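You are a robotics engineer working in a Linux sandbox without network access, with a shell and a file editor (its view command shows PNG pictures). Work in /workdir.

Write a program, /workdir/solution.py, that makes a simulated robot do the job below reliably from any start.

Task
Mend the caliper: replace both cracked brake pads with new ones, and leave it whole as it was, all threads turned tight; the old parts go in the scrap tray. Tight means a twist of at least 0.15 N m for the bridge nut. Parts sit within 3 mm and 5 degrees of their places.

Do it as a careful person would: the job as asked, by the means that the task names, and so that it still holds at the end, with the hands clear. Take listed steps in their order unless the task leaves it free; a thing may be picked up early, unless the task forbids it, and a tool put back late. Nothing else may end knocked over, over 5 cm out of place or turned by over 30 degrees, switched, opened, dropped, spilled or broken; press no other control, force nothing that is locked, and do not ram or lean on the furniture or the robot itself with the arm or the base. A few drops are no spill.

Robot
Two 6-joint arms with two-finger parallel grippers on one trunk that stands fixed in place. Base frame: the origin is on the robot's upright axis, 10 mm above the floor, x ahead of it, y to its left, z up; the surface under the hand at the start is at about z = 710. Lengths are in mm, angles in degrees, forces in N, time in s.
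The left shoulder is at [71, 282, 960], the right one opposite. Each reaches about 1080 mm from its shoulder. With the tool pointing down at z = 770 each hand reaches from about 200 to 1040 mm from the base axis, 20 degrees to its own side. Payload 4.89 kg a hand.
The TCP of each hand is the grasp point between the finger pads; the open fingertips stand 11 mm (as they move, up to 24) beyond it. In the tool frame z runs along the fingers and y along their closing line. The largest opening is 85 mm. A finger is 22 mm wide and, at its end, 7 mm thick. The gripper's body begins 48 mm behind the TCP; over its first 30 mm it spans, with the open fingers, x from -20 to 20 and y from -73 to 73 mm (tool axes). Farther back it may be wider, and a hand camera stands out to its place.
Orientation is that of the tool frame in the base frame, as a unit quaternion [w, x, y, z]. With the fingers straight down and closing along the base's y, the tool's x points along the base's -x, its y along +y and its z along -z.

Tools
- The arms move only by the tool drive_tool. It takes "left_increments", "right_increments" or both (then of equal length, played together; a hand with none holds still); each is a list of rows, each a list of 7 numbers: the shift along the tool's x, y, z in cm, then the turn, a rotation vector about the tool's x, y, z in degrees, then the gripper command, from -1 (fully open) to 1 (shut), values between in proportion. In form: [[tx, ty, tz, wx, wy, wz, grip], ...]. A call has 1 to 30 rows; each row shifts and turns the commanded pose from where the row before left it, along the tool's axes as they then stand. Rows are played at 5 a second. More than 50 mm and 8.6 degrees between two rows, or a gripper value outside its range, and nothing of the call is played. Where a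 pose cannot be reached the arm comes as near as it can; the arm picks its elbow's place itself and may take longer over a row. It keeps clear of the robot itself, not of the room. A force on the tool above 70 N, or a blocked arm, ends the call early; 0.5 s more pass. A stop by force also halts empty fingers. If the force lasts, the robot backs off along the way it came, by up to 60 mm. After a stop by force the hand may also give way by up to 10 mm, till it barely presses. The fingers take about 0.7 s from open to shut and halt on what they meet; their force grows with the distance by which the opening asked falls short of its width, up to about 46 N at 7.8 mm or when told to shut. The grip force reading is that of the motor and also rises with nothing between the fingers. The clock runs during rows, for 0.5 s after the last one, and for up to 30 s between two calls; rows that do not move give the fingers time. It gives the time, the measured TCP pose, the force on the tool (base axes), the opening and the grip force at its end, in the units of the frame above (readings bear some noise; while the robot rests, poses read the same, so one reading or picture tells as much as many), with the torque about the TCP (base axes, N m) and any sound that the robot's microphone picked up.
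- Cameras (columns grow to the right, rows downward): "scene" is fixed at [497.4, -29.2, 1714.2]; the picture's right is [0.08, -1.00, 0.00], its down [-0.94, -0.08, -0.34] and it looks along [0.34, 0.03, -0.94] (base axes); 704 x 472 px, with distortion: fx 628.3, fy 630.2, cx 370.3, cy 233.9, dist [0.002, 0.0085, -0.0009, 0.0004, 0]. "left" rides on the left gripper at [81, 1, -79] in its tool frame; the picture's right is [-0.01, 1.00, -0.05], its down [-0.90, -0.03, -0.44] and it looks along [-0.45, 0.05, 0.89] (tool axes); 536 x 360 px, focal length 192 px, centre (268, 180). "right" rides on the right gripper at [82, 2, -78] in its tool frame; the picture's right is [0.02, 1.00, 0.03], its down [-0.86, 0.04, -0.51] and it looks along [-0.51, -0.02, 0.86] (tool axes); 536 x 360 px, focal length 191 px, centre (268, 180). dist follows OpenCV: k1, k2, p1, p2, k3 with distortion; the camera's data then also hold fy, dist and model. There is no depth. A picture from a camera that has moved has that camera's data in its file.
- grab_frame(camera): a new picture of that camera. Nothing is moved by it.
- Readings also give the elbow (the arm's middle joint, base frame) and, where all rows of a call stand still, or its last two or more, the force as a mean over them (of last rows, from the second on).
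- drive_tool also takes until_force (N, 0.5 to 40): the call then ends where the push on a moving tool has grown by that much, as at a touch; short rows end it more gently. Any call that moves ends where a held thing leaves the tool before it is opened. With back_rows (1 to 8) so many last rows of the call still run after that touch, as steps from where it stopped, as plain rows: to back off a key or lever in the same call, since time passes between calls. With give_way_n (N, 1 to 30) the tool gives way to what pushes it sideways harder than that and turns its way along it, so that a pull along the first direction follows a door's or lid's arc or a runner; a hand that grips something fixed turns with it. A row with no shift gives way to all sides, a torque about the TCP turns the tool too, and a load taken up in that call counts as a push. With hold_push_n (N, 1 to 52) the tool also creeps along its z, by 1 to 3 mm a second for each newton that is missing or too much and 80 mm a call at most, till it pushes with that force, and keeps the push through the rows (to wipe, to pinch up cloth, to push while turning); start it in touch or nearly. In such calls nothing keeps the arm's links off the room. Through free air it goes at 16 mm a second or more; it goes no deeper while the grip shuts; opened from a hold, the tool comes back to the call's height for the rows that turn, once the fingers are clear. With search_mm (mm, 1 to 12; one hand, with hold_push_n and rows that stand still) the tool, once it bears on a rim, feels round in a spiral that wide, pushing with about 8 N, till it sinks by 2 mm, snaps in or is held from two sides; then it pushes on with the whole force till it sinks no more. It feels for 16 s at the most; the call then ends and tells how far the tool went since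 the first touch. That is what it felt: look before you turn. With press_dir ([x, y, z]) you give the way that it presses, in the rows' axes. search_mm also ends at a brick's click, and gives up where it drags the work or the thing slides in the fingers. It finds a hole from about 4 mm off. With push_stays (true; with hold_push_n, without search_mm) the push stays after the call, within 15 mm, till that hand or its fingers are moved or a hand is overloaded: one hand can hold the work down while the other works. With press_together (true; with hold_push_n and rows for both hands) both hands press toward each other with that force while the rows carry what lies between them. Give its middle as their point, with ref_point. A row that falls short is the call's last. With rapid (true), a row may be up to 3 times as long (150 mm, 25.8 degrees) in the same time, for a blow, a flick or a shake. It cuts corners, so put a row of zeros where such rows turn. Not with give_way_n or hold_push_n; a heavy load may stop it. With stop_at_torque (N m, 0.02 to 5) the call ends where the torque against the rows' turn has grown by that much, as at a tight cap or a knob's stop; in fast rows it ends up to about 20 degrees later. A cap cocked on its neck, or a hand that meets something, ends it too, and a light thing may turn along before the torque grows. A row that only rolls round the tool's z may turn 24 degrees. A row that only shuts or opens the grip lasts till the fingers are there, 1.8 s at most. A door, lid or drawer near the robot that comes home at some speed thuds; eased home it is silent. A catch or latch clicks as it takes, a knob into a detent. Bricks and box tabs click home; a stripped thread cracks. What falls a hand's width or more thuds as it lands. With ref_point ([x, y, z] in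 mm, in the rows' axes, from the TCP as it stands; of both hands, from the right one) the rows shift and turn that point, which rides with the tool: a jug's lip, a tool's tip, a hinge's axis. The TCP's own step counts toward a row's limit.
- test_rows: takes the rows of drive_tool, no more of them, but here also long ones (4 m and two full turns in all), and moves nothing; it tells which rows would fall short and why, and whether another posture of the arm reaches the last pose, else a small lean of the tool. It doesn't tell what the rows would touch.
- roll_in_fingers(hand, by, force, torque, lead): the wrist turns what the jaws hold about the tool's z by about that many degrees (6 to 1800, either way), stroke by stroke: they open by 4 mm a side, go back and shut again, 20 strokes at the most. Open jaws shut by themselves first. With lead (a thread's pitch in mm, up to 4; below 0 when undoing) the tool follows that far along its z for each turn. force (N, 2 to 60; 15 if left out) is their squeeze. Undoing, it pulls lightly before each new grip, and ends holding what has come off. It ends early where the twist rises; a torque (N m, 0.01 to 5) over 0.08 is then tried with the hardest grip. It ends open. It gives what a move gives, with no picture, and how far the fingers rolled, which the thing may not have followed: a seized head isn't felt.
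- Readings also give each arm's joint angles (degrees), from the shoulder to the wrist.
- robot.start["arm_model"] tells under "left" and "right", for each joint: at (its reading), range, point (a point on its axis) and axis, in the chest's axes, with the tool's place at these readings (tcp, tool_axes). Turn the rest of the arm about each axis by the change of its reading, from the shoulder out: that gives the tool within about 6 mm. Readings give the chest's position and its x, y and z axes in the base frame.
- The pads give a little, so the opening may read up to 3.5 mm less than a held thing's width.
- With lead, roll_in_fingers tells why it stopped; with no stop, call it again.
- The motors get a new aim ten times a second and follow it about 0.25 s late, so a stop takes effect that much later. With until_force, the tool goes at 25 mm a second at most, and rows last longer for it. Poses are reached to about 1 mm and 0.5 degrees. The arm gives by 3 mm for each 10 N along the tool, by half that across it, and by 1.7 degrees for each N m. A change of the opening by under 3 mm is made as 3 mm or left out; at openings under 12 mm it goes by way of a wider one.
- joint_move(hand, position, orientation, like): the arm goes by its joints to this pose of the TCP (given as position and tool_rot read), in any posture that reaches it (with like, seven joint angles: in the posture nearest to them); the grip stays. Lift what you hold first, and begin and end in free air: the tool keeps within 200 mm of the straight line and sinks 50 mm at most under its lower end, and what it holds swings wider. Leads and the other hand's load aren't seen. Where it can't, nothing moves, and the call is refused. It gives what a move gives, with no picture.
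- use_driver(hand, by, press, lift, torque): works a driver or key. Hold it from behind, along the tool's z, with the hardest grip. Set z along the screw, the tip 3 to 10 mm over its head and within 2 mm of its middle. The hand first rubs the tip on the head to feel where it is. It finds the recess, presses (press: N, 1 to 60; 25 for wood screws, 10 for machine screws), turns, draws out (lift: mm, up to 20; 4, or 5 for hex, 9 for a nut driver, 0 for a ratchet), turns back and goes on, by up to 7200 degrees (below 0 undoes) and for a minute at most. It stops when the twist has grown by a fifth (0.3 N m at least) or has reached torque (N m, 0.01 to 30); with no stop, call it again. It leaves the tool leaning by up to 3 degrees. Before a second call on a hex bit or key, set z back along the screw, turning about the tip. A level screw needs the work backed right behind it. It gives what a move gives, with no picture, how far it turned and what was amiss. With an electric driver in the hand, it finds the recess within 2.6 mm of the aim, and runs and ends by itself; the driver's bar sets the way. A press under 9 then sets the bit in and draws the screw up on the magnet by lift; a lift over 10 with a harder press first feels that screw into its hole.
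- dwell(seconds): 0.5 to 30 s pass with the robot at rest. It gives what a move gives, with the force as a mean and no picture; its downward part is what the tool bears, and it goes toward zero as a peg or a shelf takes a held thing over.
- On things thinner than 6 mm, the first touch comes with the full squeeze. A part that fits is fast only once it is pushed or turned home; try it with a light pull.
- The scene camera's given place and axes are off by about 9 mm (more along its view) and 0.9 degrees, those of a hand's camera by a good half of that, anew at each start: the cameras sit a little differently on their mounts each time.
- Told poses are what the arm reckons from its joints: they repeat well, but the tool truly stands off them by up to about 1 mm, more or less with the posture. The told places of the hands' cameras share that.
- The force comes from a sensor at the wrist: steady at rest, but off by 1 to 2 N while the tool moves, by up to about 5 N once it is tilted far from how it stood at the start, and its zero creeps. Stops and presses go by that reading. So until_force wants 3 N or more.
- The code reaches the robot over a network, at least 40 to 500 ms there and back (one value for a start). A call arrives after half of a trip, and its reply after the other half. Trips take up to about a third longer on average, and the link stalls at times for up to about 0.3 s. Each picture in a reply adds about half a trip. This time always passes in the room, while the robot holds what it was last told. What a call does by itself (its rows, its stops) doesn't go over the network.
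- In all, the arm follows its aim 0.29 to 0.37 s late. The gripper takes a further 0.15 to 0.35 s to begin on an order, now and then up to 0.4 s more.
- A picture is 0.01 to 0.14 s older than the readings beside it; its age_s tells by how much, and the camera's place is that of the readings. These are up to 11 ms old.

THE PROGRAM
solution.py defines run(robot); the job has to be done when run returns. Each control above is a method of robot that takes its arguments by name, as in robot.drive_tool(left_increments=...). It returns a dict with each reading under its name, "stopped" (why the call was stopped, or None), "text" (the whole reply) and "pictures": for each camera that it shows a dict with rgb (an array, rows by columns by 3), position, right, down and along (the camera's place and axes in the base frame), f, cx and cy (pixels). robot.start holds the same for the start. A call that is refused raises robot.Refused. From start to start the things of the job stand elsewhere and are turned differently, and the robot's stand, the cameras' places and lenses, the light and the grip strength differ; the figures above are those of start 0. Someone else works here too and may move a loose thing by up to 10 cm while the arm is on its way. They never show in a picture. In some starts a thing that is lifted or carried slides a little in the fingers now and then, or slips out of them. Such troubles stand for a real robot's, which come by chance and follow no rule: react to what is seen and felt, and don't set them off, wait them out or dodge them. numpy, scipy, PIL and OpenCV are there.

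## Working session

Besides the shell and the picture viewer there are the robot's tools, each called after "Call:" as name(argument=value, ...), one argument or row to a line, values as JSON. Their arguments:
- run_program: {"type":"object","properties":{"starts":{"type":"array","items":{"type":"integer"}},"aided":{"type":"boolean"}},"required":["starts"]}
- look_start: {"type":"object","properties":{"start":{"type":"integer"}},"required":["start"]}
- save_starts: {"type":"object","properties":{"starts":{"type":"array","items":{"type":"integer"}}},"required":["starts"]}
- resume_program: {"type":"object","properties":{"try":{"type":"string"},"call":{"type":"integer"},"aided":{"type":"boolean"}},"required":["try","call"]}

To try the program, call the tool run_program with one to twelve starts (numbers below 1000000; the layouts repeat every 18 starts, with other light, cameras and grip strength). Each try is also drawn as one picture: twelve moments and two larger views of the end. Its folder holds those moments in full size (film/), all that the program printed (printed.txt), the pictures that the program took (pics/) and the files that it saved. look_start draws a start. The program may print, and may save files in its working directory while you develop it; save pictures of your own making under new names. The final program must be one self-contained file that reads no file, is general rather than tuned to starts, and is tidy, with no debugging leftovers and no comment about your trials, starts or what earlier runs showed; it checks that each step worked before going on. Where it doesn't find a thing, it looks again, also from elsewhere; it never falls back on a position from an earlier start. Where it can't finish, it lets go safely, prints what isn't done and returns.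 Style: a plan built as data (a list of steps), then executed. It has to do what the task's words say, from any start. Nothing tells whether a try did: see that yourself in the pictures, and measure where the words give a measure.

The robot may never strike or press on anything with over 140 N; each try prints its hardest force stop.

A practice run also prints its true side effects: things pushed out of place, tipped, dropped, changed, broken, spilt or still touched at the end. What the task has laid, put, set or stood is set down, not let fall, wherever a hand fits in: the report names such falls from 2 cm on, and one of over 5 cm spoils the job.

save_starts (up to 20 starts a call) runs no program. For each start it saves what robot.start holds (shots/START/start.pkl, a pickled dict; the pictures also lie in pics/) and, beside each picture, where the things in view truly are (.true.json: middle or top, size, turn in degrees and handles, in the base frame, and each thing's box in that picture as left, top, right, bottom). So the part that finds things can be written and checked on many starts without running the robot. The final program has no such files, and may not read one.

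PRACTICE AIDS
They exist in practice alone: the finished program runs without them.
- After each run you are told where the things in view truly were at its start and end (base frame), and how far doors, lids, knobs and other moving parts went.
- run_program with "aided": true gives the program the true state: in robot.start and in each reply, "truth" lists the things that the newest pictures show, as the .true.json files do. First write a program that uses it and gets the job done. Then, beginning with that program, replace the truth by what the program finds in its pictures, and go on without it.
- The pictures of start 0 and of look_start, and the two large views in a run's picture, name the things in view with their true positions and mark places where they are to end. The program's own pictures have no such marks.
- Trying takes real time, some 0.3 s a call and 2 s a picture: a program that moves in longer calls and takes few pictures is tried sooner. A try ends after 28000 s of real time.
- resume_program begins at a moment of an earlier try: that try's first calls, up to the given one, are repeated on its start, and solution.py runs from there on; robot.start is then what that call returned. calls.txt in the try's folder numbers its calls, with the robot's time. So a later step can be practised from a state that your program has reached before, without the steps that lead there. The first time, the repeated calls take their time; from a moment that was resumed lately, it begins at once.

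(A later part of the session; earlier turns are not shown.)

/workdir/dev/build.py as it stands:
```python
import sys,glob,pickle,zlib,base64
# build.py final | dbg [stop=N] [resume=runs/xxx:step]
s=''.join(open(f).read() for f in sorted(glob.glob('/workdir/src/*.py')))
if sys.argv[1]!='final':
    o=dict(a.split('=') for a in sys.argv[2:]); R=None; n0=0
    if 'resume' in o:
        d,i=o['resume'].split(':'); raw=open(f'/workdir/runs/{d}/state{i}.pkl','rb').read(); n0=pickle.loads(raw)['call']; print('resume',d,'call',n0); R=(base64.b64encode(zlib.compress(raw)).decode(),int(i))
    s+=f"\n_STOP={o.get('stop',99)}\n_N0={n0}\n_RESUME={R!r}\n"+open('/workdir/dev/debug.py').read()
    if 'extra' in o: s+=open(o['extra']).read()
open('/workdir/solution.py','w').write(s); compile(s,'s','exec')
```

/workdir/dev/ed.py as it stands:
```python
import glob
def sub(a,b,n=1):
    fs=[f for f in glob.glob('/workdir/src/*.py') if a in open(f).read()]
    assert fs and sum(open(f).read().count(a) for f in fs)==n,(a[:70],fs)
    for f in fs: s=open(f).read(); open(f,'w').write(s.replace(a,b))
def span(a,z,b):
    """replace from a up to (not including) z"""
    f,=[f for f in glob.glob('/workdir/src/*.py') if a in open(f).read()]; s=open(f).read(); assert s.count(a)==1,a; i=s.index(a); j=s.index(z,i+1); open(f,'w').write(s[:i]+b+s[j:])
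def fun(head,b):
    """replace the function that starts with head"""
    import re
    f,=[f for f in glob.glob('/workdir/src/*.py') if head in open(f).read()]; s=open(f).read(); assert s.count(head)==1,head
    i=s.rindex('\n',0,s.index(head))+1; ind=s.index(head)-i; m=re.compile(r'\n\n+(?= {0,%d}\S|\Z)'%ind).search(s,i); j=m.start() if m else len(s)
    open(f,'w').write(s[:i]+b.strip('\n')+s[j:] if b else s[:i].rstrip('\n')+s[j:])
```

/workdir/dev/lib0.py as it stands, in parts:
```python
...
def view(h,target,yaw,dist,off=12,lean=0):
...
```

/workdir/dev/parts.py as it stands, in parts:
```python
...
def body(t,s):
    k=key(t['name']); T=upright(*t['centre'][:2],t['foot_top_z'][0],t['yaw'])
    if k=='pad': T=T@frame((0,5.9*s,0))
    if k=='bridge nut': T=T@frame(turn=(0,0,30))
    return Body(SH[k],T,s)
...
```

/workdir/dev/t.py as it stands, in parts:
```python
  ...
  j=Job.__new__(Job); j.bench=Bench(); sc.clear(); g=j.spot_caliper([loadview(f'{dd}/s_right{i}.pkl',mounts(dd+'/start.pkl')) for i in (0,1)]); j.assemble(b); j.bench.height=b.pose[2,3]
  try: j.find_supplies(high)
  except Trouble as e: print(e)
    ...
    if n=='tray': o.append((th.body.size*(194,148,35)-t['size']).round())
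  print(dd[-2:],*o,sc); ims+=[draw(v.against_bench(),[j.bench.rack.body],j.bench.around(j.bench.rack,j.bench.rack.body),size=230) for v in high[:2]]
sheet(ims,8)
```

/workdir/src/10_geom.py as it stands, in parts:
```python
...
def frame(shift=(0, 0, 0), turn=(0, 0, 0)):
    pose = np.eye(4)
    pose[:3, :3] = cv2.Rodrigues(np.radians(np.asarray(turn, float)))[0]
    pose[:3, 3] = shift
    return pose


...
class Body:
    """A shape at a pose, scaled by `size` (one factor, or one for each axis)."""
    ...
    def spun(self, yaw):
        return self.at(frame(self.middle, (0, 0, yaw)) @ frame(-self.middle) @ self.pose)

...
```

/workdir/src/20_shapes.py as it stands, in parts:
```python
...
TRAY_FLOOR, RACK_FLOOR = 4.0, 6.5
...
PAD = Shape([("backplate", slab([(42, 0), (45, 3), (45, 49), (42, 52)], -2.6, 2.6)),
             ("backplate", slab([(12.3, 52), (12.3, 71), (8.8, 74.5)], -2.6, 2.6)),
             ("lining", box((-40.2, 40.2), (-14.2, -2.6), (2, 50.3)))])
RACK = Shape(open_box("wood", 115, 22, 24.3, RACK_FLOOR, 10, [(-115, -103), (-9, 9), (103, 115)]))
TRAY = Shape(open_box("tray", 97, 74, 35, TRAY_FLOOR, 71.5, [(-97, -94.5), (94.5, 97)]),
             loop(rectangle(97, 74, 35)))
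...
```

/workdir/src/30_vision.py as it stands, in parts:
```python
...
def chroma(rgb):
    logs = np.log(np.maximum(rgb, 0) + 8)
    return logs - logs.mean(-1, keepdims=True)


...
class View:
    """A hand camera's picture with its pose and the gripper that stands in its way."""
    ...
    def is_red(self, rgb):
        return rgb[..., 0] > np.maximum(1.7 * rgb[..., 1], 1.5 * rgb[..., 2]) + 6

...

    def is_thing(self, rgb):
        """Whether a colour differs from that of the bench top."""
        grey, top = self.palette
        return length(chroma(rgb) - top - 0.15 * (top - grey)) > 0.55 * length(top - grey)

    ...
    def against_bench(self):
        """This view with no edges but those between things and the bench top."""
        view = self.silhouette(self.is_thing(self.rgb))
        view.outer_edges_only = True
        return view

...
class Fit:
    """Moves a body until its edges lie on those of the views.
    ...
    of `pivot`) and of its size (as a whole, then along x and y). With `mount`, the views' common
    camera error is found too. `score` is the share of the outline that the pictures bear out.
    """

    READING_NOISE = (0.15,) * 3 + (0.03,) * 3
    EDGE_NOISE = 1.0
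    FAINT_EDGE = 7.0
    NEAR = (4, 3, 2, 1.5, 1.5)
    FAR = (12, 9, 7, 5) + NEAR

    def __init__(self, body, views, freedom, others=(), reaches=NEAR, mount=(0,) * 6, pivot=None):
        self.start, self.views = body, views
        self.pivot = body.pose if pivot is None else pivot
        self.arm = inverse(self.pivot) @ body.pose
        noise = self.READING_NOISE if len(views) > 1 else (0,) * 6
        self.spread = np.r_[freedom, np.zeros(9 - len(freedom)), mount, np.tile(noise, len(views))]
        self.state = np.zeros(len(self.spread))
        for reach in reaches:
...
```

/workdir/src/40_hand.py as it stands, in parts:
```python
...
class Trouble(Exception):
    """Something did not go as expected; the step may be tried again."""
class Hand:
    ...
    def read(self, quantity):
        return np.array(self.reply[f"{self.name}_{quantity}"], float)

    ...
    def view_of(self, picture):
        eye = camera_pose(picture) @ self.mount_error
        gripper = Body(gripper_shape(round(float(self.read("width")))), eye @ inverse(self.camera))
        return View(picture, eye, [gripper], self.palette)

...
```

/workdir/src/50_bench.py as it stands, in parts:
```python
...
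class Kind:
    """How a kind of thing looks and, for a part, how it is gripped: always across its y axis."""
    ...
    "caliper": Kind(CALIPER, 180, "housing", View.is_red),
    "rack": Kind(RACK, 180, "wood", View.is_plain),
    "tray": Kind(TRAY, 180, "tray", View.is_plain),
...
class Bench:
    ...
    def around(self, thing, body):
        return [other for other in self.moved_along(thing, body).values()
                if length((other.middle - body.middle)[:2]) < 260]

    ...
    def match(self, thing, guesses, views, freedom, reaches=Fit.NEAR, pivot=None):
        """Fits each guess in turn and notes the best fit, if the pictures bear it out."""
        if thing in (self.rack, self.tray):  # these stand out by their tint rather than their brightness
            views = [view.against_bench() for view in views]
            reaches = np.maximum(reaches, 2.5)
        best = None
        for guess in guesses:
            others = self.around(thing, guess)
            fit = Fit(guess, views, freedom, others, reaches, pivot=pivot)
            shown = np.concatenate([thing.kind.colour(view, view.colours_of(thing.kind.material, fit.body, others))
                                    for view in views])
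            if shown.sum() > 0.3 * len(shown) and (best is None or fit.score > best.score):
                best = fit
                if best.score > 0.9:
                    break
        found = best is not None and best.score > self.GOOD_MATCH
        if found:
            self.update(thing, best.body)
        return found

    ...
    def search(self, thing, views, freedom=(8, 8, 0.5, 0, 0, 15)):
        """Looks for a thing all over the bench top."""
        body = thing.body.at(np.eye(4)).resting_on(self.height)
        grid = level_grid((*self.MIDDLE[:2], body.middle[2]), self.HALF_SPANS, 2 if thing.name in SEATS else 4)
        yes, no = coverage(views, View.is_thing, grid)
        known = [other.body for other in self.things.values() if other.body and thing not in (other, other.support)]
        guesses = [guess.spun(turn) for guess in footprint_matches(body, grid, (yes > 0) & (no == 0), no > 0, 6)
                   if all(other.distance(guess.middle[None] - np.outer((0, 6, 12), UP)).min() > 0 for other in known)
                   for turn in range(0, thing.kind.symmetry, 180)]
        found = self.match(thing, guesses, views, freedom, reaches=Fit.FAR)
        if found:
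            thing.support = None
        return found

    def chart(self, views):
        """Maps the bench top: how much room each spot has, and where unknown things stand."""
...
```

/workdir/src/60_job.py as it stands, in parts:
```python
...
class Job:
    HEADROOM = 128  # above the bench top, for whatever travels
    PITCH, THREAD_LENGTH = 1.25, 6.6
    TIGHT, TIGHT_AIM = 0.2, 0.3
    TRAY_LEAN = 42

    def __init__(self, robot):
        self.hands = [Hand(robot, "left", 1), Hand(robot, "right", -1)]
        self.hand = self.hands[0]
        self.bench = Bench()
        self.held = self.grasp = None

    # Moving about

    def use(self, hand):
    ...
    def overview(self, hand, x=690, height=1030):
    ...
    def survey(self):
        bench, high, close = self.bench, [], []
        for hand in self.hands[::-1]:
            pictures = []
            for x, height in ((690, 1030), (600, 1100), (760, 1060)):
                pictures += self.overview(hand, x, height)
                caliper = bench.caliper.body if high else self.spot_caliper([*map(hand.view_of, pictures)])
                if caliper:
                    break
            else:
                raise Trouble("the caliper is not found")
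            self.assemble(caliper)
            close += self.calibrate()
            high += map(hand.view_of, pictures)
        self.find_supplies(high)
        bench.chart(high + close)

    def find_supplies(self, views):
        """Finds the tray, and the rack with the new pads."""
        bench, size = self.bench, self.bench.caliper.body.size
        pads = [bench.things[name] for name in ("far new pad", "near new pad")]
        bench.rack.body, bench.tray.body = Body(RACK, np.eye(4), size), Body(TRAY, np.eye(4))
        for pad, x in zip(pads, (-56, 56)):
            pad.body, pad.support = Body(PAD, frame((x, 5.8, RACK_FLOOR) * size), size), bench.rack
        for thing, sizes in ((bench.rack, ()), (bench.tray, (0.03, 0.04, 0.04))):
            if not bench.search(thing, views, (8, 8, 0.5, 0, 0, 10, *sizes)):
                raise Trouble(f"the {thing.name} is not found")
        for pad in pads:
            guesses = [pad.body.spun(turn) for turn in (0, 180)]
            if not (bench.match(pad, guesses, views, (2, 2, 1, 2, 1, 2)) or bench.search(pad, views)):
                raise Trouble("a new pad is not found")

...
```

View /workdir/dev/a.png

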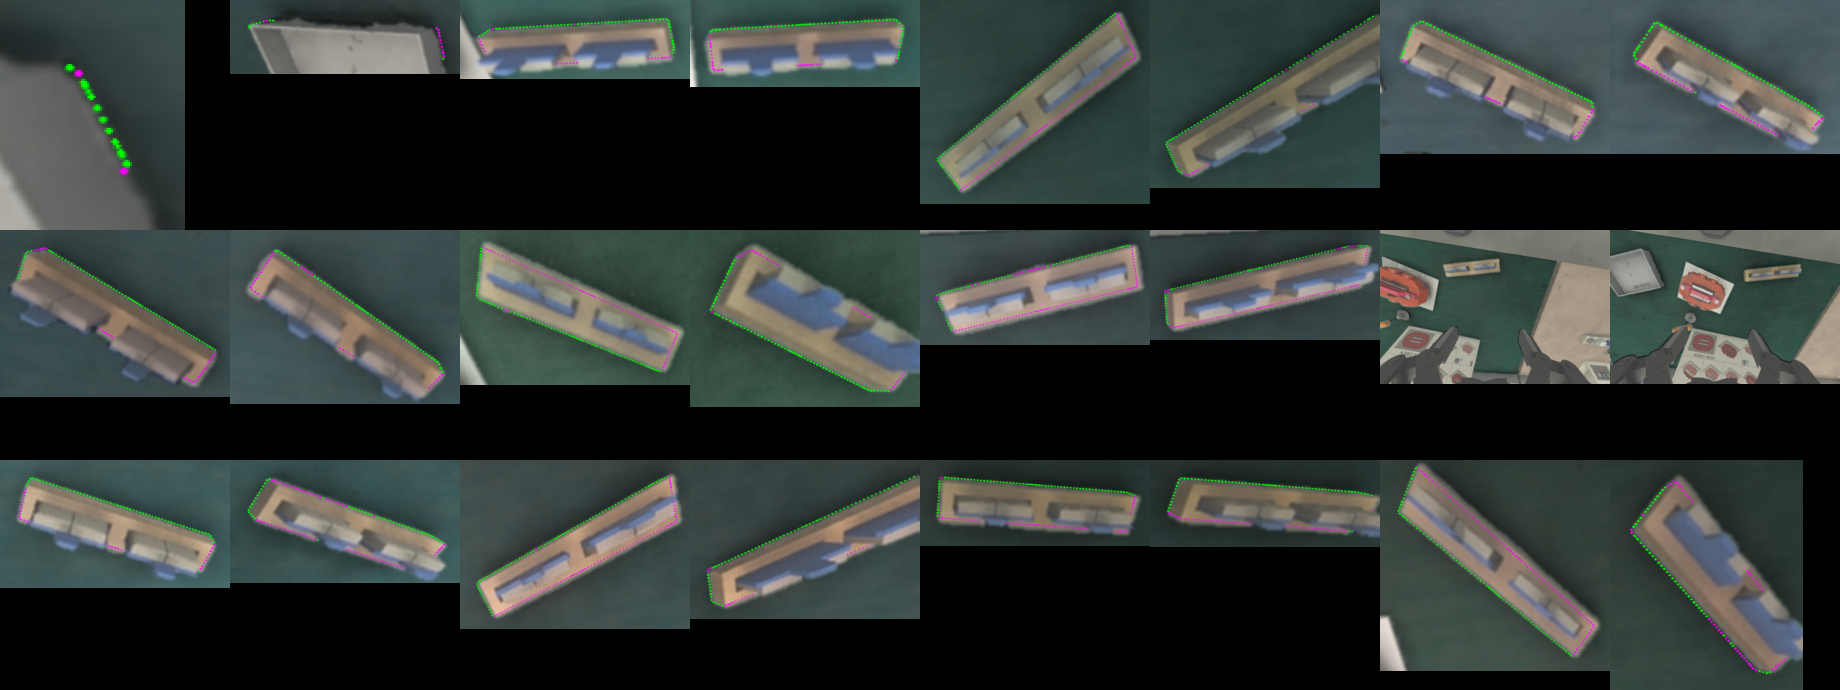

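```bash
cd /workdir && cat > /tmp/e.py <<'EOF'
exec(open('/workdir/dev/ed.py').read())
sub('''        if thing in (self.rack, self.tray):  # these stand out by their tint rather than their brightness''','''        if thing is self.tray:  # its walls stand out by their tint rather than their brightness''')
sub('''    def is_thing(self, rgb):''','''    def is_tan(self, rgb):
        return ((chroma(rgb) - self.palette[0]) @ (1, 0, -1) > 0.1) & ~self.is_red(rgb)

    def is_thing(self, rgb):''')
sub('Kind(RACK, 180, "wood", View.is_plain)','Kind(RACK, 180, "wood", View.is_tan)')
sub('''        found = self.match(thing, guesses, views, freedom, reaches=Fit.FAR)
''','''        outlines = [view.against_bench() for view in views]
        guesses = (Fit(guess, outlines, freedom, self.around(thing, guess), Fit.ROUGH).body for guess in guesses)
        found = self.match(thing, guesses, views, freedom)
''')
sub('''    FAR = (12, 9, 7, 5) + NEAR
''','''    ROUGH = (12, 9, 7, 5, 4)
    FAR = ROUGH + NEAR[1:]
''')
fun('def find_supplies(','''
    def find_supplies(self, views):
        """Finds the tray, and the rack with the new pads; returns whether all of them were seen."""
        bench, size = self.bench, self.bench.caliper.body.size
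        pads = [bench.things[name] for name in ("far new pad", "near new pad")]
        bench.rack.body, bench.tray.body = Body(RACK, np.eye(4), size), Body(TRAY, np.eye(4))
        for pad, x in zip(pads, (-56, 56)):
            pad.body, pad.support = Body(PAD, frame((x, 5.8, RACK_FLOOR) * size), size), bench.rack
        return (bench.search(bench.tray, views, (8, 8, 0.5, 0, 0, 10, 0.03, 0.04, 0.04))
                and bench.search(bench.rack, views)
                and all(bench.match(pad, [pad.body, pad.body.spun(180)], views, (2, 2, 1, 2, 1, 2))
                        or bench.search(pad, views) for pad in pads))
''')
sub('''        self.find_supplies(high)
        bench.chart(high + close)''','''        if not self.find_supplies(high):
            high = [hand.view_of(picture) for hand in self.hands for picture in self.overview(hand, *self.LOOKOUTS[2])]
            if not self.find_supplies(high):
                raise Trouble("the tray or the new pads are not found")
        bench.chart(high + close)''')
sub('for x, height in ((690, 1030), (600, 1100), (760, 1060)):','for x, height in self.LOOKOUTS:')
sub('''    TRAY_LEAN = 42
''','''    TRAY_LEAN = 42
    LOOKOUTS = ((690, 1030), (600, 1100), (760, 1060))  # x and z of the tool, for views of the whole bench
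''')
EOF
python /tmp/e.py && sed -i 's/v.against_bench()/v/; s/try: j.find_supplies(high)/try: j.find_supplies(high) or print("FAIL")/' dev/t.py && time python dev/t.py
```

```text
19 [-2. 13. -2.  1.] [ 2.4 -0.2] [ 2.8 -0. ] [ 0. -1. -2.] [2.6 0.8] [2.4 0.2] [0.88, 1.0, 0.94, 0.97, 0.97, 0.89, 0.44, 0.9, 0.53]
20 [2. 2. 6. 1.] [0.2 0. ] [ 0.8 -0.4] [ 2.  1. -1.] [ 2.1 -0.4] [ 1.4 -0.3] [0.93, 0.99, 0.99, 0.97, 0.96, 0.8, 0.38, 0.79, 0.4]
21 [-1. 11. -2.  0.] [1.2 0.4] [ 3.6 -0. ] [ 1.  2. -3.] [0.5 0. ] [1.3 0.2] [0.81, 0.99, 0.92, 0.88, 0.98, 0.49, 0.93, 0.57, 0.95]
22 [-0. 13.  1.  1.] [ 1.7 -0.1] [1.3 0.4] [-1.  2. -0.] [3.  0.8] [2.2 0.3] [0.85, 0.99, 0.98, 0.93, 0.95, 0.48, 0.83, 0.66, 0.74]
23 [ 7.  2.  6. -0.] [ 1.5 -0. ] [1.  0.2] [ 3.  5. -1.] [ 2.8 -0.6] [ 2.1 -0.5] [0.88, 0.98, 0.94, 0.85, 0.94, 0.44, 0.89, 0.46, 0.85]
24 [ 2.  0. -1.  3.] [2.6 0.1] [ 1.  -0.5] [ 2.  2. -3.] [1.5 0.1] [2.7 0.4] [0.81, 0.97, 0.92, 0.82, 0.97, 0.53, 0.79, 0.51, 0.89]
25 [ 7. -2. -4.  1.] [ 1.1 -0.4] [ 1.5 -0. ] [ 1. -1. -1.] [ 1.3 -0.2] [ 1.1 -0.4] [0.84, 0.98, 0.93, 0.77, 0.86, 0.41, 0.5, 0.47, 0.48, 0.41, 0.11, 0.15, 0.25, 0.84, 0.39, 0.87, 0.37]
26 [-0.  1. 13.  1.] [1.5 0.1] [1.  0.2] [ 1.  4. -1.] [ 0.4 -0.6] [ 0.8 -0.2] [0.87, 0.99, 0.98, 0.75, 0.99, 0.37, 0.84, 0.37, 0.89]
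27 [-9. -3.  5.  1.] [1.  0.2] [1.8 0. ] [ 1.  2. -1.] [1.6 0.3] [ 1.6 -0.4] [0.88, 0.99, 0.97, 0.94, 0.85, 0.46, 0.4, 0.47, 0.52, 0.58, 0.85, 0.5, 0.91]
31 [-3.  9. 11.  1.] [1.7 0.2] [ 1.3 -0.1] [ 0.  2. -3.] [1.5 0.3] [1.9 0.2] [0.84, 0.99, 0.93, 0.86, 0.99, 0.93, 0.92]
33 [ 9.  7. -6.  0.] [ 3.1 -0.3] [2.6 0.3] [ 3.  2. -3.] [ 2.4 -0.2] [ 3.6 -0.1] [0.89, 0.99, 0.97, 0.86, 0.7, 0.66, 0.53, 0.47, 0.32, 0.63, 0.91, 0.6, 0.94]
34 [ 6. 17. -0.  2.] [ 2.3 -0.4] [ 1.1 -0.8] [-0.  1. -1.] [1.7 0. ] [ 1.1 -0.2] [0.87, 0.98, 0.88, 0.38, 0.82, 0.51, 0.51, 0.37, 0.37, 0.79, 0.86, 0.37, 0.43, 0.72, 0.58, 0.39, 0.73, 0.56, 0.89]
real	0m20.792s
user	0m23.859s
sys	0m0.084s
```

```bash
cd /workdir && python dev/build.py dbg
```

```text
(no output)
```

Call:
run_program(
  starts=[28,19,0],
  aided=true,
)

```text
start 28: the program ran to its end; ended at 1074 s after 499 calls; force stops 0; side effects: none; picture: runs/017_start28/film.png
truly, at the start (base frame, mm): new brake pad middle [707.0, 383.0, 767.0], turned -54.0 degrees; new brake pad middle [644.0, 469.0, 767.0], turned -54.0 degrees; pad spring middle [784.0, 177.0, 798.0], turned -97.0 degrees; caliper bridge middle [784.0, 177.0, 807.0], turned -97.0 degrees; bridge nut middle [791.0, 241.0, 810.0], turned -97.0 degrees; bridge nut middle [776.0, 113.0, 810.0], turned -97.0 degrees; cracked brake pad middle [803.0, 175.0, 778.0], turned -97.0 degrees; cracked brake pad middle [764.0, 180.0, 778.0], turned 83.0 degrees; scrap tray top [799.0, -186.0, 730.0], turned -95.0 degrees; pad rack middle [676.0, 426.0, 737.0], turned -54.0 degrees; socket wrench middle [826.0, -5.0, 787.0], turned -66.0 degrees; scrap tray middle [799.0, -186.0, 744.0], turned -95.0 degrees; brake caliper middle [784.0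, 177.0, 772.0], turned -97.0 degrees
truly, at the end (base frame, mm): new brake pad middle [803.0, 176.0, 778.0], turned -97.0 degrees; new brake pad middle [765.0, 180.0, 778.0], turned 83.0 degrees; pad spring middle [784.0, 177.0, 798.0], turned 83.0 degrees; caliper bridge middle [784.0, 178.0, 807.0], turned -97.0 degrees; bridge nut middle [791.0, 242.0, 810.0], turned -58.0 degrees; bridge nut middle [775.0, 114.0, 810.0], turned -62.0 degrees; cracked brake pad middle [804.0, -129.0, 738.0], turned -5.0 degrees; cracked brake pad middle [797.0, -243.0, 738.0], turned 173.0 degrees; scrap tray top [799.0, -186.0, 730.0], turned -95.0 degrees; pad rack middle [676.0, 426.0, 737.0], turned -54.0 degrees
12#397 t863 the fingers have lost the left nut
14#477 t1033 the fingers have lost the right nut
15#499 t1074 The caliper is mended.

start 19: the program ran to its end; ended at 522 s after 229 calls; force stops 0; side effects: none; picture: runs/017_start19/film.png
truly, at the start (base frame, mm): new brake pad middle [751.0, 340.0, 768.0], turned 69.0 degrees; new brake pad middle [789.0, 439.0, 768.0], turned 69.0 degrees; pad spring middle [818.0, 73.0, 800.0], turned -88.0 degrees; caliper bridge middle [818.0, 73.0, 809.0], turned -88.0 degrees; bridge nut middle [815.0, 137.0, 812.0], turned -88.0 degrees; bridge nut middle [820.0, 8.0, 812.0], turned -88.0 degrees; cracked brake pad middle [837.0, 73.0, 780.0], turned -88.0 degrees; cracked brake pad middle [798.0, 72.0, 780.0], turned 92.0 degrees; scrap tray top [783.0, -253.0, 731.0], turned -97.0 degrees; scrap tray middle [783.0, -253.0, 744.0], turned -97.0 degrees; pad rack middle [770.0, 391.0, 739.0], turned -111.0 degrees; socket wrench middle [984.0, -79.0, 788.0], turned -92.0 degrees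; brake caliper middle [818.0, 73.0, 774.0], turned -88.0 degrees; wrench stand middle [984.0, -79.0, 739.0], turned -92.0 degrees
truly, at the end (base frame, mm): new brake pad middle [751.0, 340.0, 768.0], turned 69.0 degrees; new brake pad middle [789.0, 439.0, 768.0], turned 69.0 degrees; pad spring middle [941.0, 344.0, 733.0], turned 137.0 degrees; caliper bridge middle [676.0, 56.0, 741.0], turned -88.0 degrees; bridge nut middle [845.0, 248.0, 733.0], turned -28.0 degrees; bridge nut middle [845.0, 320.0, 733.0], turned 32.0 degrees; cracked brake pad middle [837.0, 73.0, 780.0], turned -88.0 degrees; cracked brake pad middle [785.0, -219.0, 739.0], turned 173.0 degrees; scrap tray top [783.0, -253.0, 731.0], turned -97.0 degrees; pad rack middle [770.0, 391.0, 739.0], turned -111.0 degrees
5#219 t479 the near old pad is not seen in the tray
5#222 t488 the near old pad is out of reach
5#224 t499 the near old pad is out of reach
5#226 t509 the near old pad is out of reach
5#229 t522 Not done: scrap the near cracked pad; scrap the far cracked pad; fit the far new pad; fit the near new pad; fit the spring; fit the bridge; put on the

start 0: the program ran to its end; ended at 522 s after 242 calls; force stops 0; side effects: none; picture: runs/017_start0/film.png
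truly, at the start (base frame, mm): new brake pad middle [869.0, 220.0, 750.0], turned -74.0 degrees; new brake pad middle [840.0, 320.0, 750.0], turned -74.0 degrees; pad spring middle [823.0, 26.0, 781.0], turned -85.0 degrees; caliper bridge middle [823.0, 26.0, 790.0], turned -85.0 degrees; bridge nut middle [818.0, 89.0, 793.0], turned -85.0 degrees; bridge nut middle [829.0, -37.0, 793.0], turned -85.0 degrees; cracked brake pad middle [842.0, 28.0, 761.0], turned -85.0 degrees; cracked brake pad middle [805.0, 25.0, 761.0], turned 95.0 degrees; scrap tray top [749.0, -273.0, 714.0], turned -109.0 degrees; pad rack middle [854.0, 270.0, 721.0], turned -74.0 degrees; scrap tray middle [749.0, -273.0, 727.0], turned -109.0 degrees; socket wrench middle [913.0, -163.0, 770.0], turned -39.0 degrees; brake caliper middle [823.0, 26.0, 756.0], turned -85.0 degrees
truly, at the end (base frame, mm): new brake pad middle [869.0, 220.0, 750.0], turned -74.0 degrees; new brake pad middle [840.0, 320.0, 750.0], turned -74.0 degrees; pad spring middle [763.0, 155.0, 734.0], turned -131.0 degrees; caliper bridge middle [724.0, 272.0, 723.0], turned -86.0 degrees; bridge nut middle [676.0, 7.0, 715.0], turned 96.0 degrees; bridge nut middle [677.0, -63.0, 715.0], turned 36.0 degrees; cracked brake pad middle [842.0, 28.0, 761.0], turned -85.0 degrees; cracked brake pad middle [805.0, 25.0, 761.0], turned 95.0 degrees; scrap tray top [749.0, -273.0, 714.0], turned -109.0 degrees
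4#184 t426 the spring is not found
4#202 t456 the spring does not keep still
4#220 t484 the spring does not keep still
4#238 t511 the spring does not keep still
4#242 t522 Not done: take off the spring; scrap the near cracked pad; scrap the far cracked pad; fit the far new pad; fit the near new pad; fit the spring; fit t
```

```bash
cd /workdir && grep -v '^  #' runs/017_start28/log.txt | cut -c1-170 | sed 's/  */ /g' | awk 'NR>12' | grep -v 'caliper v' | head -120
```

```text
 m9 HELD left nut v[84] ok [0.98] [-0.2 -0.2 -1.5 0.2 -0.1 0. ] err [-0.8 0.5 1.1] yaw 0.1 tilt 0.3/0 0.0s
 m10 left nut v[90] ok [0.97] [ 0.1 0.1 0.1 0. 0. -1.5] err [ 0.1 -0.1 1.1] yaw -1.7 tilt 0.0/0 0.0s
>> take off the right nut [#90 t197]
 m12 right nut v[92] ok [0.95] [ 0.5 -0.2 0.2 0. 0. 0.8] err [0.1 0.5 1.7] yaw 0.7 tilt 0.0/0 0.0s
 m13 right nut v[94] ok [0.97] [-0. -1. 0.1 0. 0. -1.3] err [-0.8 0.1 1.8] yaw -0.6 tilt 0.0/0 0.0s
 m14 right nut v[92, 94] ok [0.98] [ 0.1 0.8 -0.8 0. 0. 0.8] err [-0.1 0.3 1. ] yaw 0.2 tilt 0.0/0 0.0s
 m15 HELD right nut v[141] ok [0.98] [-0.1 -0.1 -1.1 0.2 -0.1 0. ] err [-1.2 0.3 1.5] yaw 0.2 tilt 0.3/0 0.0s
 m16 right nut v[147] ok [0.97] [ 0.2 0.6 -0. 0. 0. 0.5] err [-0.4 0. 1.2] yaw 0.4 tilt 0.0/0 0.0s
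>> take off the bridge [#147 t322]
 m18 bridge v[149] ok [0.96] [ 0.1 0. -0.4 0. 0. 0.1] err [-0.5 0.6 0.7] yaw -0.2 tilt 0.0/0 0.0s
 m19 bridge v[151] ok [0.85] [-0.3 0.2 -0.5 0. 0. -0. ] err [-0.3 0.9 0.3] yaw -0.2 tilt 0.0/0 0.0s
 m20 bridge v[149, 151] ok [0.91] [ 0.2 -0.1 0. 0. 0. 0. ] err [-0.4 0.7 0.3] yaw -0.2 tilt 0.0/0 0.1s
 m21 HELD bridge v[158] ok [0.9] [-0.4 0. -0.2 0.1 0.4 -0.2] err [-0.7 0.4 -0.1] yaw -0.4 tilt 0.4/0 0.0s
 m22 bridge v[164] ok [0.97] [ 0.6 0.3 -0.6 0. 0. 0.3] err [-0.4 0.7 0.4] yaw 0.2 tilt 0.0/0 0.0s
>> take off the spring [#164 t354]
 m24 spring v[166] ok [0.99] [ 0.2 -0.1 0.6 0. 0. -0.1] err [0.6 0.7 1.6] yaw -0.3 tilt 0.0/0 0.0s
 m25 spring v[168] ok [0.97] [-0.4 0. -0.3 0. 0. 0.1] err [0.7 1.1 1.4] yaw -0.2 tilt 0.0/0 0.0s
 m26 spring v[166, 168] ok [0.97] [ 0.2 -0. 0.1 0. 0. -0. ] err [0.7 0.9 1.5] yaw -0.3 tilt 0.0/0 0.1s
 m27 HELD spring v[175] ok [0.93] [-0.4 0.3 -1.1 0. 0.2 -0.3] err [0.3 0.3 0.6] yaw -0.3 tilt 0.4/0 0.0s
 m28 spring v[181] ok [0.97] [-0.1 -0.1 0.3 0. 0. -0.1] err [-0.1 0.1 1.2] yaw -0.3 tilt 0.0/0 0.0s
>> scrap the near cracked pad [#181 t386]
 m30 near old pad v[184] ok [0.99] [ 1.2 0.3 -0.1 0.3 0.3 -0.1] err [0.5 1.8 0.9] yaw -0.4 tilt 0.4/0 0.0s
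 m31 near old pad v[186] ok [0.9] [-0.3 -0.2 0.1 -0.4 0. 0.2] err [0.5 1.5 1. ] yaw -0.1 tilt 0.4/0 0.0s
 m32 near old pad v[184, 186] ok [0.96] [-0. 0.2 -0. 0.3 0.3 -0.1] err [0.5 1.7 1. ] yaw -0.3 tilt 0.7/0 0.0s
 m33 HELD near old pad v[193] ok [0.92] [-1.1 -0. -1.2 0. 0.7 -0.4] err [-0.7 1.5 1.1] yaw 0.6 tilt 42.0/42 0.0s
 m34 tray v[193] ok [0.98] [-0.4 -0.3 -0.8 0. 0. -0.6] err [ 2.1 0.4 -0.2] yaw -0.9 tilt 0.0/0 0.0s
 m35 tray v[207] ok [0.99] [-0.1 2. 0.5 0. 0. 0.4] err [0.1 0.5 0.3] yaw -0.5 tilt 0.0/0 0.0s
 m36 near old pad v[207] ok [0.96] [-3. -0.3 -8.4 2.9 -2.1 1.1] err [0.8 1.3 0.1] yaw -0.6 tilt 92.9/90 0.0s
>> scrap the far cracked pad [#207 t444]
 m38 far old pad v[210] ok [0.94] [ 0.9 -2.1 0.1 -2.7 0.2 0. ] err [-0.4 -0.4 1.5] yaw -0.1 tilt 2.7/0 0.0s
 m39 far old pad v[212] ok [0.94] [-0.7 0.7 -0. 1.4 -0.2 -0.3] err [-0.4 0.5 1.3] yaw -0.4 tilt 1.3/0 0.0s
 m40 far old pad v[210, 212] ok [0.89] [ 0.1 -0.3 0.4 -0.7 -0.1 0.2] err [-0.4 0.4 1.7] yaw -0.2 tilt 2.0/0 0.0s
 m41 HELD far old pad v[219] ok [0.86] [-0.7 -0. -1.6 0. 0.6 -0.4] err [ 0.8 0.3 -0.4] yaw -0.0 tilt 0.8/0 0.0s
 m42 far old pad v[225] ok [0.95] [ 0.5 -0.3 -0.7 0. 0. 0.5] err [-0.2 0.2 -0.5] yaw 0.3 tilt 0.0/0 0.0s
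 m43 far old pad v[228] ok [0.97] [ 0.4 -0.1 0.5 0. 0. 0.2] err [0.2 0.1 0. ] yaw 0.4 tilt 0.0/0 0.0s
 m44 far old pad v[230] ok [0.93] [ 0.3 -0. -0.5 0. 0. 0. ] err [ 0.5 0. -0.5] yaw 0.4 tilt 0.0/0 0.0s
 m45 far old pad v[228, 230] ok [0.95] [-0.2 0. 0.2 0. 0. -0. ] err [ 0.3 0.1 -0.3] yaw 0.4 tilt 0.0/0 0.0s
 m46 HELD far old pad v[237] ok [0.86] [ 0.7 -0.2 -0.4 -0.2 -0.6 0.3] err [ 0.5 0.9 -0.4] yaw -0.4 tilt 41.5/42 0.0s
 m47 tray v[237] ok [0.94] [-1.3 0.1 0.4 0. 0. 0.1] err [-0.1 -0.8 0.7] yaw -0.4 tilt 0.0/0 0.0s
 m48 tray v[251] ok [0.79] [ 0.7 -0.1 -0.6 0. 0. 0.1] err [ 0.1 -0.2 0.1] yaw -0.3 tilt 0.0/0 0.0s
 m49 far old pad v[251] ok [0.91] [-0.4 1.1 -9.9 -3.7 0.1 0.3] err [ 0.1 -0.4 1.9] yaw -0.2 tilt 86.3/90 0.0s
>> fit the far new pad [#251 t543]
 m50 rack v[254] ok [0.98] [ 0.6 0.3 0.5 0. 0. -0. ] err [0.1 0. 2.5] yaw -0.1 tilt 0.0/0 0.0s
 m51 far new pad v[254] ok [0.96] [-0.7 0.9 -0.5 -0. 0.3 0.3] err [0.6 0.2 1.1] yaw -0.1 tilt 1.0/0 0.0s
 m52 far new pad v[256] ok [0.92] [-1.7 -1.1 0.4 -0.8 0.2 -0.3] err [-0.8 1.2 1.6] yaw -0.4 tilt 0.7/0 0.0s
 m53 far new pad v[254, 256] ok [0.97] [ 0.4 0.6 -0.5 0.4 1.4 0.3] err [0.2 0.4 1.1] yaw -0.1 tilt 2.1/0 0.0s
 m54 HELD far new pad v[263] ok [0.84] [ 0.9 0. -1.2 -0.1 -0.8 -0.3] err [0.7 0.6 0.3] yaw -0.6 tilt 0.8/2 0.0s
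 m56 HELD far new pad v[268] ok [0.95] [ 0.2 0. -0.3 0.1 -0.1 -0.3] err [ 0.6 0.1 -0.1] yaw -0.4 tilt 0.2/2 0.0s
 m58 HELD far new pad v[273] ok [0.93] [ 0.1 0.1 -0.1 0.1 -0.1 0. ] err [ 0. 0.3 -0.1] yaw -0.4 tilt 0.4/1 0.0s
 m60 HELD far new pad v[278] ok [0.87] [-0.1 -0. 0.2 -0.1 0.2 -0.2] err [ 0.9 -0. 0.5] yaw -1.0 tilt 0.5/1 0.0s
 m63 far new pad v[285] ok [0.99] [-1. 1. 0.1 0.3 -0.2 0.1] err [ 0.6 -0.4 1. ] yaw -0.0 tilt 0.3/0 0.0s
>> fit the near new pad [#285 t618]
 m64 rack v[287] ok [0.99] [ 0.8 0.4 -0.5 0. 0. -0. ] err [-0.7 0.5 2. ] yaw -0.1 tilt 0.0/0 0.0s
 m65 near new pad v[287] ok [0.8] [ 0.2 0.4 -0.3 -0.2 -0.1 0.1] err [0.7 0.3 0.6] yaw -0.2 tilt 0.7/0 0.0s
 m66 near new pad v[289] ok [0.96] [-0.8 -0.2 0.2 -0.4 0.1 -0. ] err [0.2 0.9 0.9] yaw -0.2 tilt 0.3/0 0.0s
 m67 near new pad v[287, 289] ok [0.89] [ 0.1 0.1 -0.3 0.2 0.7 0. ] err [0.6 0.4 0.5] yaw -0.2 tilt 0.7/0 0.0s
 m68 HELD near new pad v[296] ok [0.81] [ 0.2 0.1 -0.4 0.1 -0.2 -0.7] err [-0.1 0. 0.9] yaw -0.9 tilt 0.1/0 0.0s
 m71 near new pad v[303] ok [0.98] [-0.3 -0.6 -0.1 -0.3 -0.1 0.2] err [0.1 1.1 1.1] yaw -0.0 tilt 0.3/0 0.0s
>> fit the spring [#303 t655]
 m72 spring v[305] ok [0.98] [-0. 0.3 0.7 0. 0. 0. ] err [0.2 0. 1.9] yaw -0.3 tilt 0.0/0 0.0s
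 m73 spring v[307] ok [0.98] [ 0.1 -0. -0.8 0. 0. -0.1] err [ 0.2 -0. 1.1] yaw -0.3 tilt 0.0/0 0.0s
 m74 spring v[305, 307] ok [0.98] [-0. 0. 0.1 0. 0. 0. ] err [ 0.2 -0. 1.3] yaw -0.3 tilt 0.0/0 0.1s
 m75 HELD spring v[314] ok [0.81] [ 0.3 0.1 -0.8 0.1 -0.4 -0.1] err [0.7 0.8 0.2] yaw -0.2 tilt 0.5/0 0.0s
 m78 spring v[320] ok [0.95] [-0.2 -0.4 1.2 0. 0. 0. ] err [0.3 0.6 1.2] yaw -0.2 tilt 0.0/0 0.0s
>> fit the bridge [#320 t693]
 m79 bridge v[322] ok [0.97] [0.3 0.2 0.7 0. 0. 0. ] err [-0. 0.6 1.2] yaw 0.2 tilt 0.0/0 0.0s
 m80 bridge v[324] ok [0.92] [-0.2 -0.3 -0.7 0. 0. 0. ] err [-0.4 0.6 0.5] yaw 0.2 tilt 0.0/0 0.0s
 m81 bridge v[322, 324] ok [0.95] [ 0.1 0.1 0.1 0. 0. -0. ] err [-0.3 0.6 0.6] yaw 0.2 tilt 0.0/0 0.0s
 m82 HELD bridge v[331] ok [0.86] [ 0.2 -0. -1.6 0.1 0.2 -0.3] err [-0.4 -0.3 -0.6] yaw -0.3 tilt 0.5/0 0.0s
 m85 bridge v[338] ok [0.91] [-0. 0.6 0.3 0. 0. 0.1] err [0.3 0.8 0. ] yaw -0.1 tilt 0.0/0 0.0s
>> put on the left nut [#338 t729]
 m86 left nut v[340] ok [0.98] [ 0.5 0.5 -0. 0. 0. 0.8] err [ 0.8 -0.4 1.1] yaw -0.9 tilt 0.0/0 0.0s
 m87 left nut v[342] ok [0.96] [-0.5 -0.9 0.1 0. 0. 0.7] err [-0.2 -0.3 1.1] yaw -0.2 tilt 0.0/0 0.0s
 m88 left nut v[340, 342] ok [0.98] [ 0.4 0.6 -1. 0. 0. 0.1] err [ 0.5 -0.4 0.1] yaw -0.1 tilt 0.0/0 0.0s
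 m89 HELD left nut v[348] ok [0.98] [-0. 0. -0.1 0.4 -0.2 -0.1] err [ 0.8 0.5 -0.4] yaw 0.9 tilt 0.9/0 0.0s
 m92 left nut v[354] ok [0.96] [-0.3 0.1 0.4 0. 0. -1. ] err [-0. -0.2 1.1] yaw -1.1 tilt 0.0/0 0.0s
>> tighten the left nut [#354 t758]
 m94 left nut v[356] ok [0.92] [0.1 0.2 0.3 0. 0. 1. ] err [ 0.7 -0.1 1.5] yaw -0.1 tilt 0.0/0 0.0s
 m95 left nut v[358] ok [0.94] [-0.4 -0.9 0.1 0. 0. -1. ] err [-0.3 -0.1 1.5] yaw -1.1 tilt 0.0/0 0.0s
 m96 left nut v[356, 358] ok [0.93] [ 0.4 0.8 -0.9 0. 0. 0. ] err [ 0.6 -0.2 0.6] yaw -1.1 tilt 0.0/0 0.0s
>> the fingers have lost the left nut [#397 t863]
 m98 left nut v[401] ok [0.96] [ 0.1 -0.2 0.3 0. -0. -0.8] err [0.7 0.2 0.3] yaw -0.3 tilt 0.0/0 0.0s
 m99 left nut v[403] ok [0.94] [-0.4 0.5 -0. -0. 0. 1.2] err [ 0.6 -0.4 0.3] yaw 0.9 tilt 0.0/0 0.0s
 m100 left nut v[401, 403] ok [0.97] [ 0.3 -0.4 -0.5 0. 0. -0.5] err [ 0.7 0.1 -0.2] yaw 0.4 tilt 0.0/0 0.0s
 m102 left nut v[418] ok [0.91] [0. 0.2 0.1 0. 0. 1.2] err [0.7 0.1 0.4] yaw -0.2 tilt 0.0/0 0.0s
>> put on the right nut [#418 t899]
 m103 right nut v[420] ok [0.98] [ 0.3 0.7 -0. 0. 0. 0.5] err [0.4 0.1 1.2] yaw 0.9 tilt 0.0/0 0.0s
 m104 right nut v[422] ok [0.96] [-0.3 -0.7 -0.1 0. 0. -0.5] err [-0.3 0.1 1.1] yaw 0.4 tilt 0.0/0 0.0s
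 m105 right nut v[420, 422] ok [0.98] [ 0.3 0.5 -0.8 0. 0. -0. ] err [0.2 0.1 0.3] yaw 0.4 tilt 0.0/0 0.0s
 m106 HELD right nut v[428] ok [0.97] [-0.1 -0.1 -0.5 0.3 -0.2 -0. ] err [0. 0.6 0.3] yaw 1.0 tilt 0.1/0 0.0s
 m109 right nut v[434] ok [0.94] [ 0.2 -0.6 0.3 0. 0. -1.4] err [ 0.2 -0.2 1.1] yaw -1.7 tilt 0.0/0 0.0s
>> tighten the right nut [#434 t928]
 m111 right nut v[436] ok [0.87, 0.91] [ 0.3 0.4 0.2 0. 0. -3.2] err [ 0.5 -0.1 1.3] yaw -4.9 tilt 0.0/0 0.0s
 m112 right nut v[438] ok [0.94] [-0.2 -0.8 0. 0. 0. 3.3] err [-0.3 -0.2 1.4] yaw -1.6 tilt 0.0/0 0.0s
 m113 right nut v[436, 438] ok [0.91] [ 0.3 0.7 -0.8 0. 0. 0.3] err [ 0.4 -0.2 0.6] yaw -1.3 tilt 0.0/0 0.0s
>> the fingers have lost the right nut [#477 t1033]
 m115 right nut v[481] ok [0.95] [ 0.1 -0.2 0.3 0. 0. -0.5] err [ 0.8 0. -0.3] yaw -0.7 tilt 0.0/0 0.0s
 m116 right nut v[483] ok [0.97] [-0. 0.2 0.1 0. -0. 0.9] err [ 0.7 -0.1 -0.1] yaw 0.2 tilt 0.0/0 0.0s
 m117 right nut v[481, 483] ok [0.97] [-0. -0.1 0. -0. 0. -0.5] err [ 0.7 -0. -0.1] yaw -0.3 tilt 0.0/0 0.0s
 m119 right nut v[498] ok [0.95] [0.1 0.1 0.1 0. 0. 0.3] err [0.5 0.1 0.9] yaw -1.6 tilt 0.0/0 0.0s
>> take the hands clear [#498 t1069]
>> The caliper is mended. [#499 t1074]
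```

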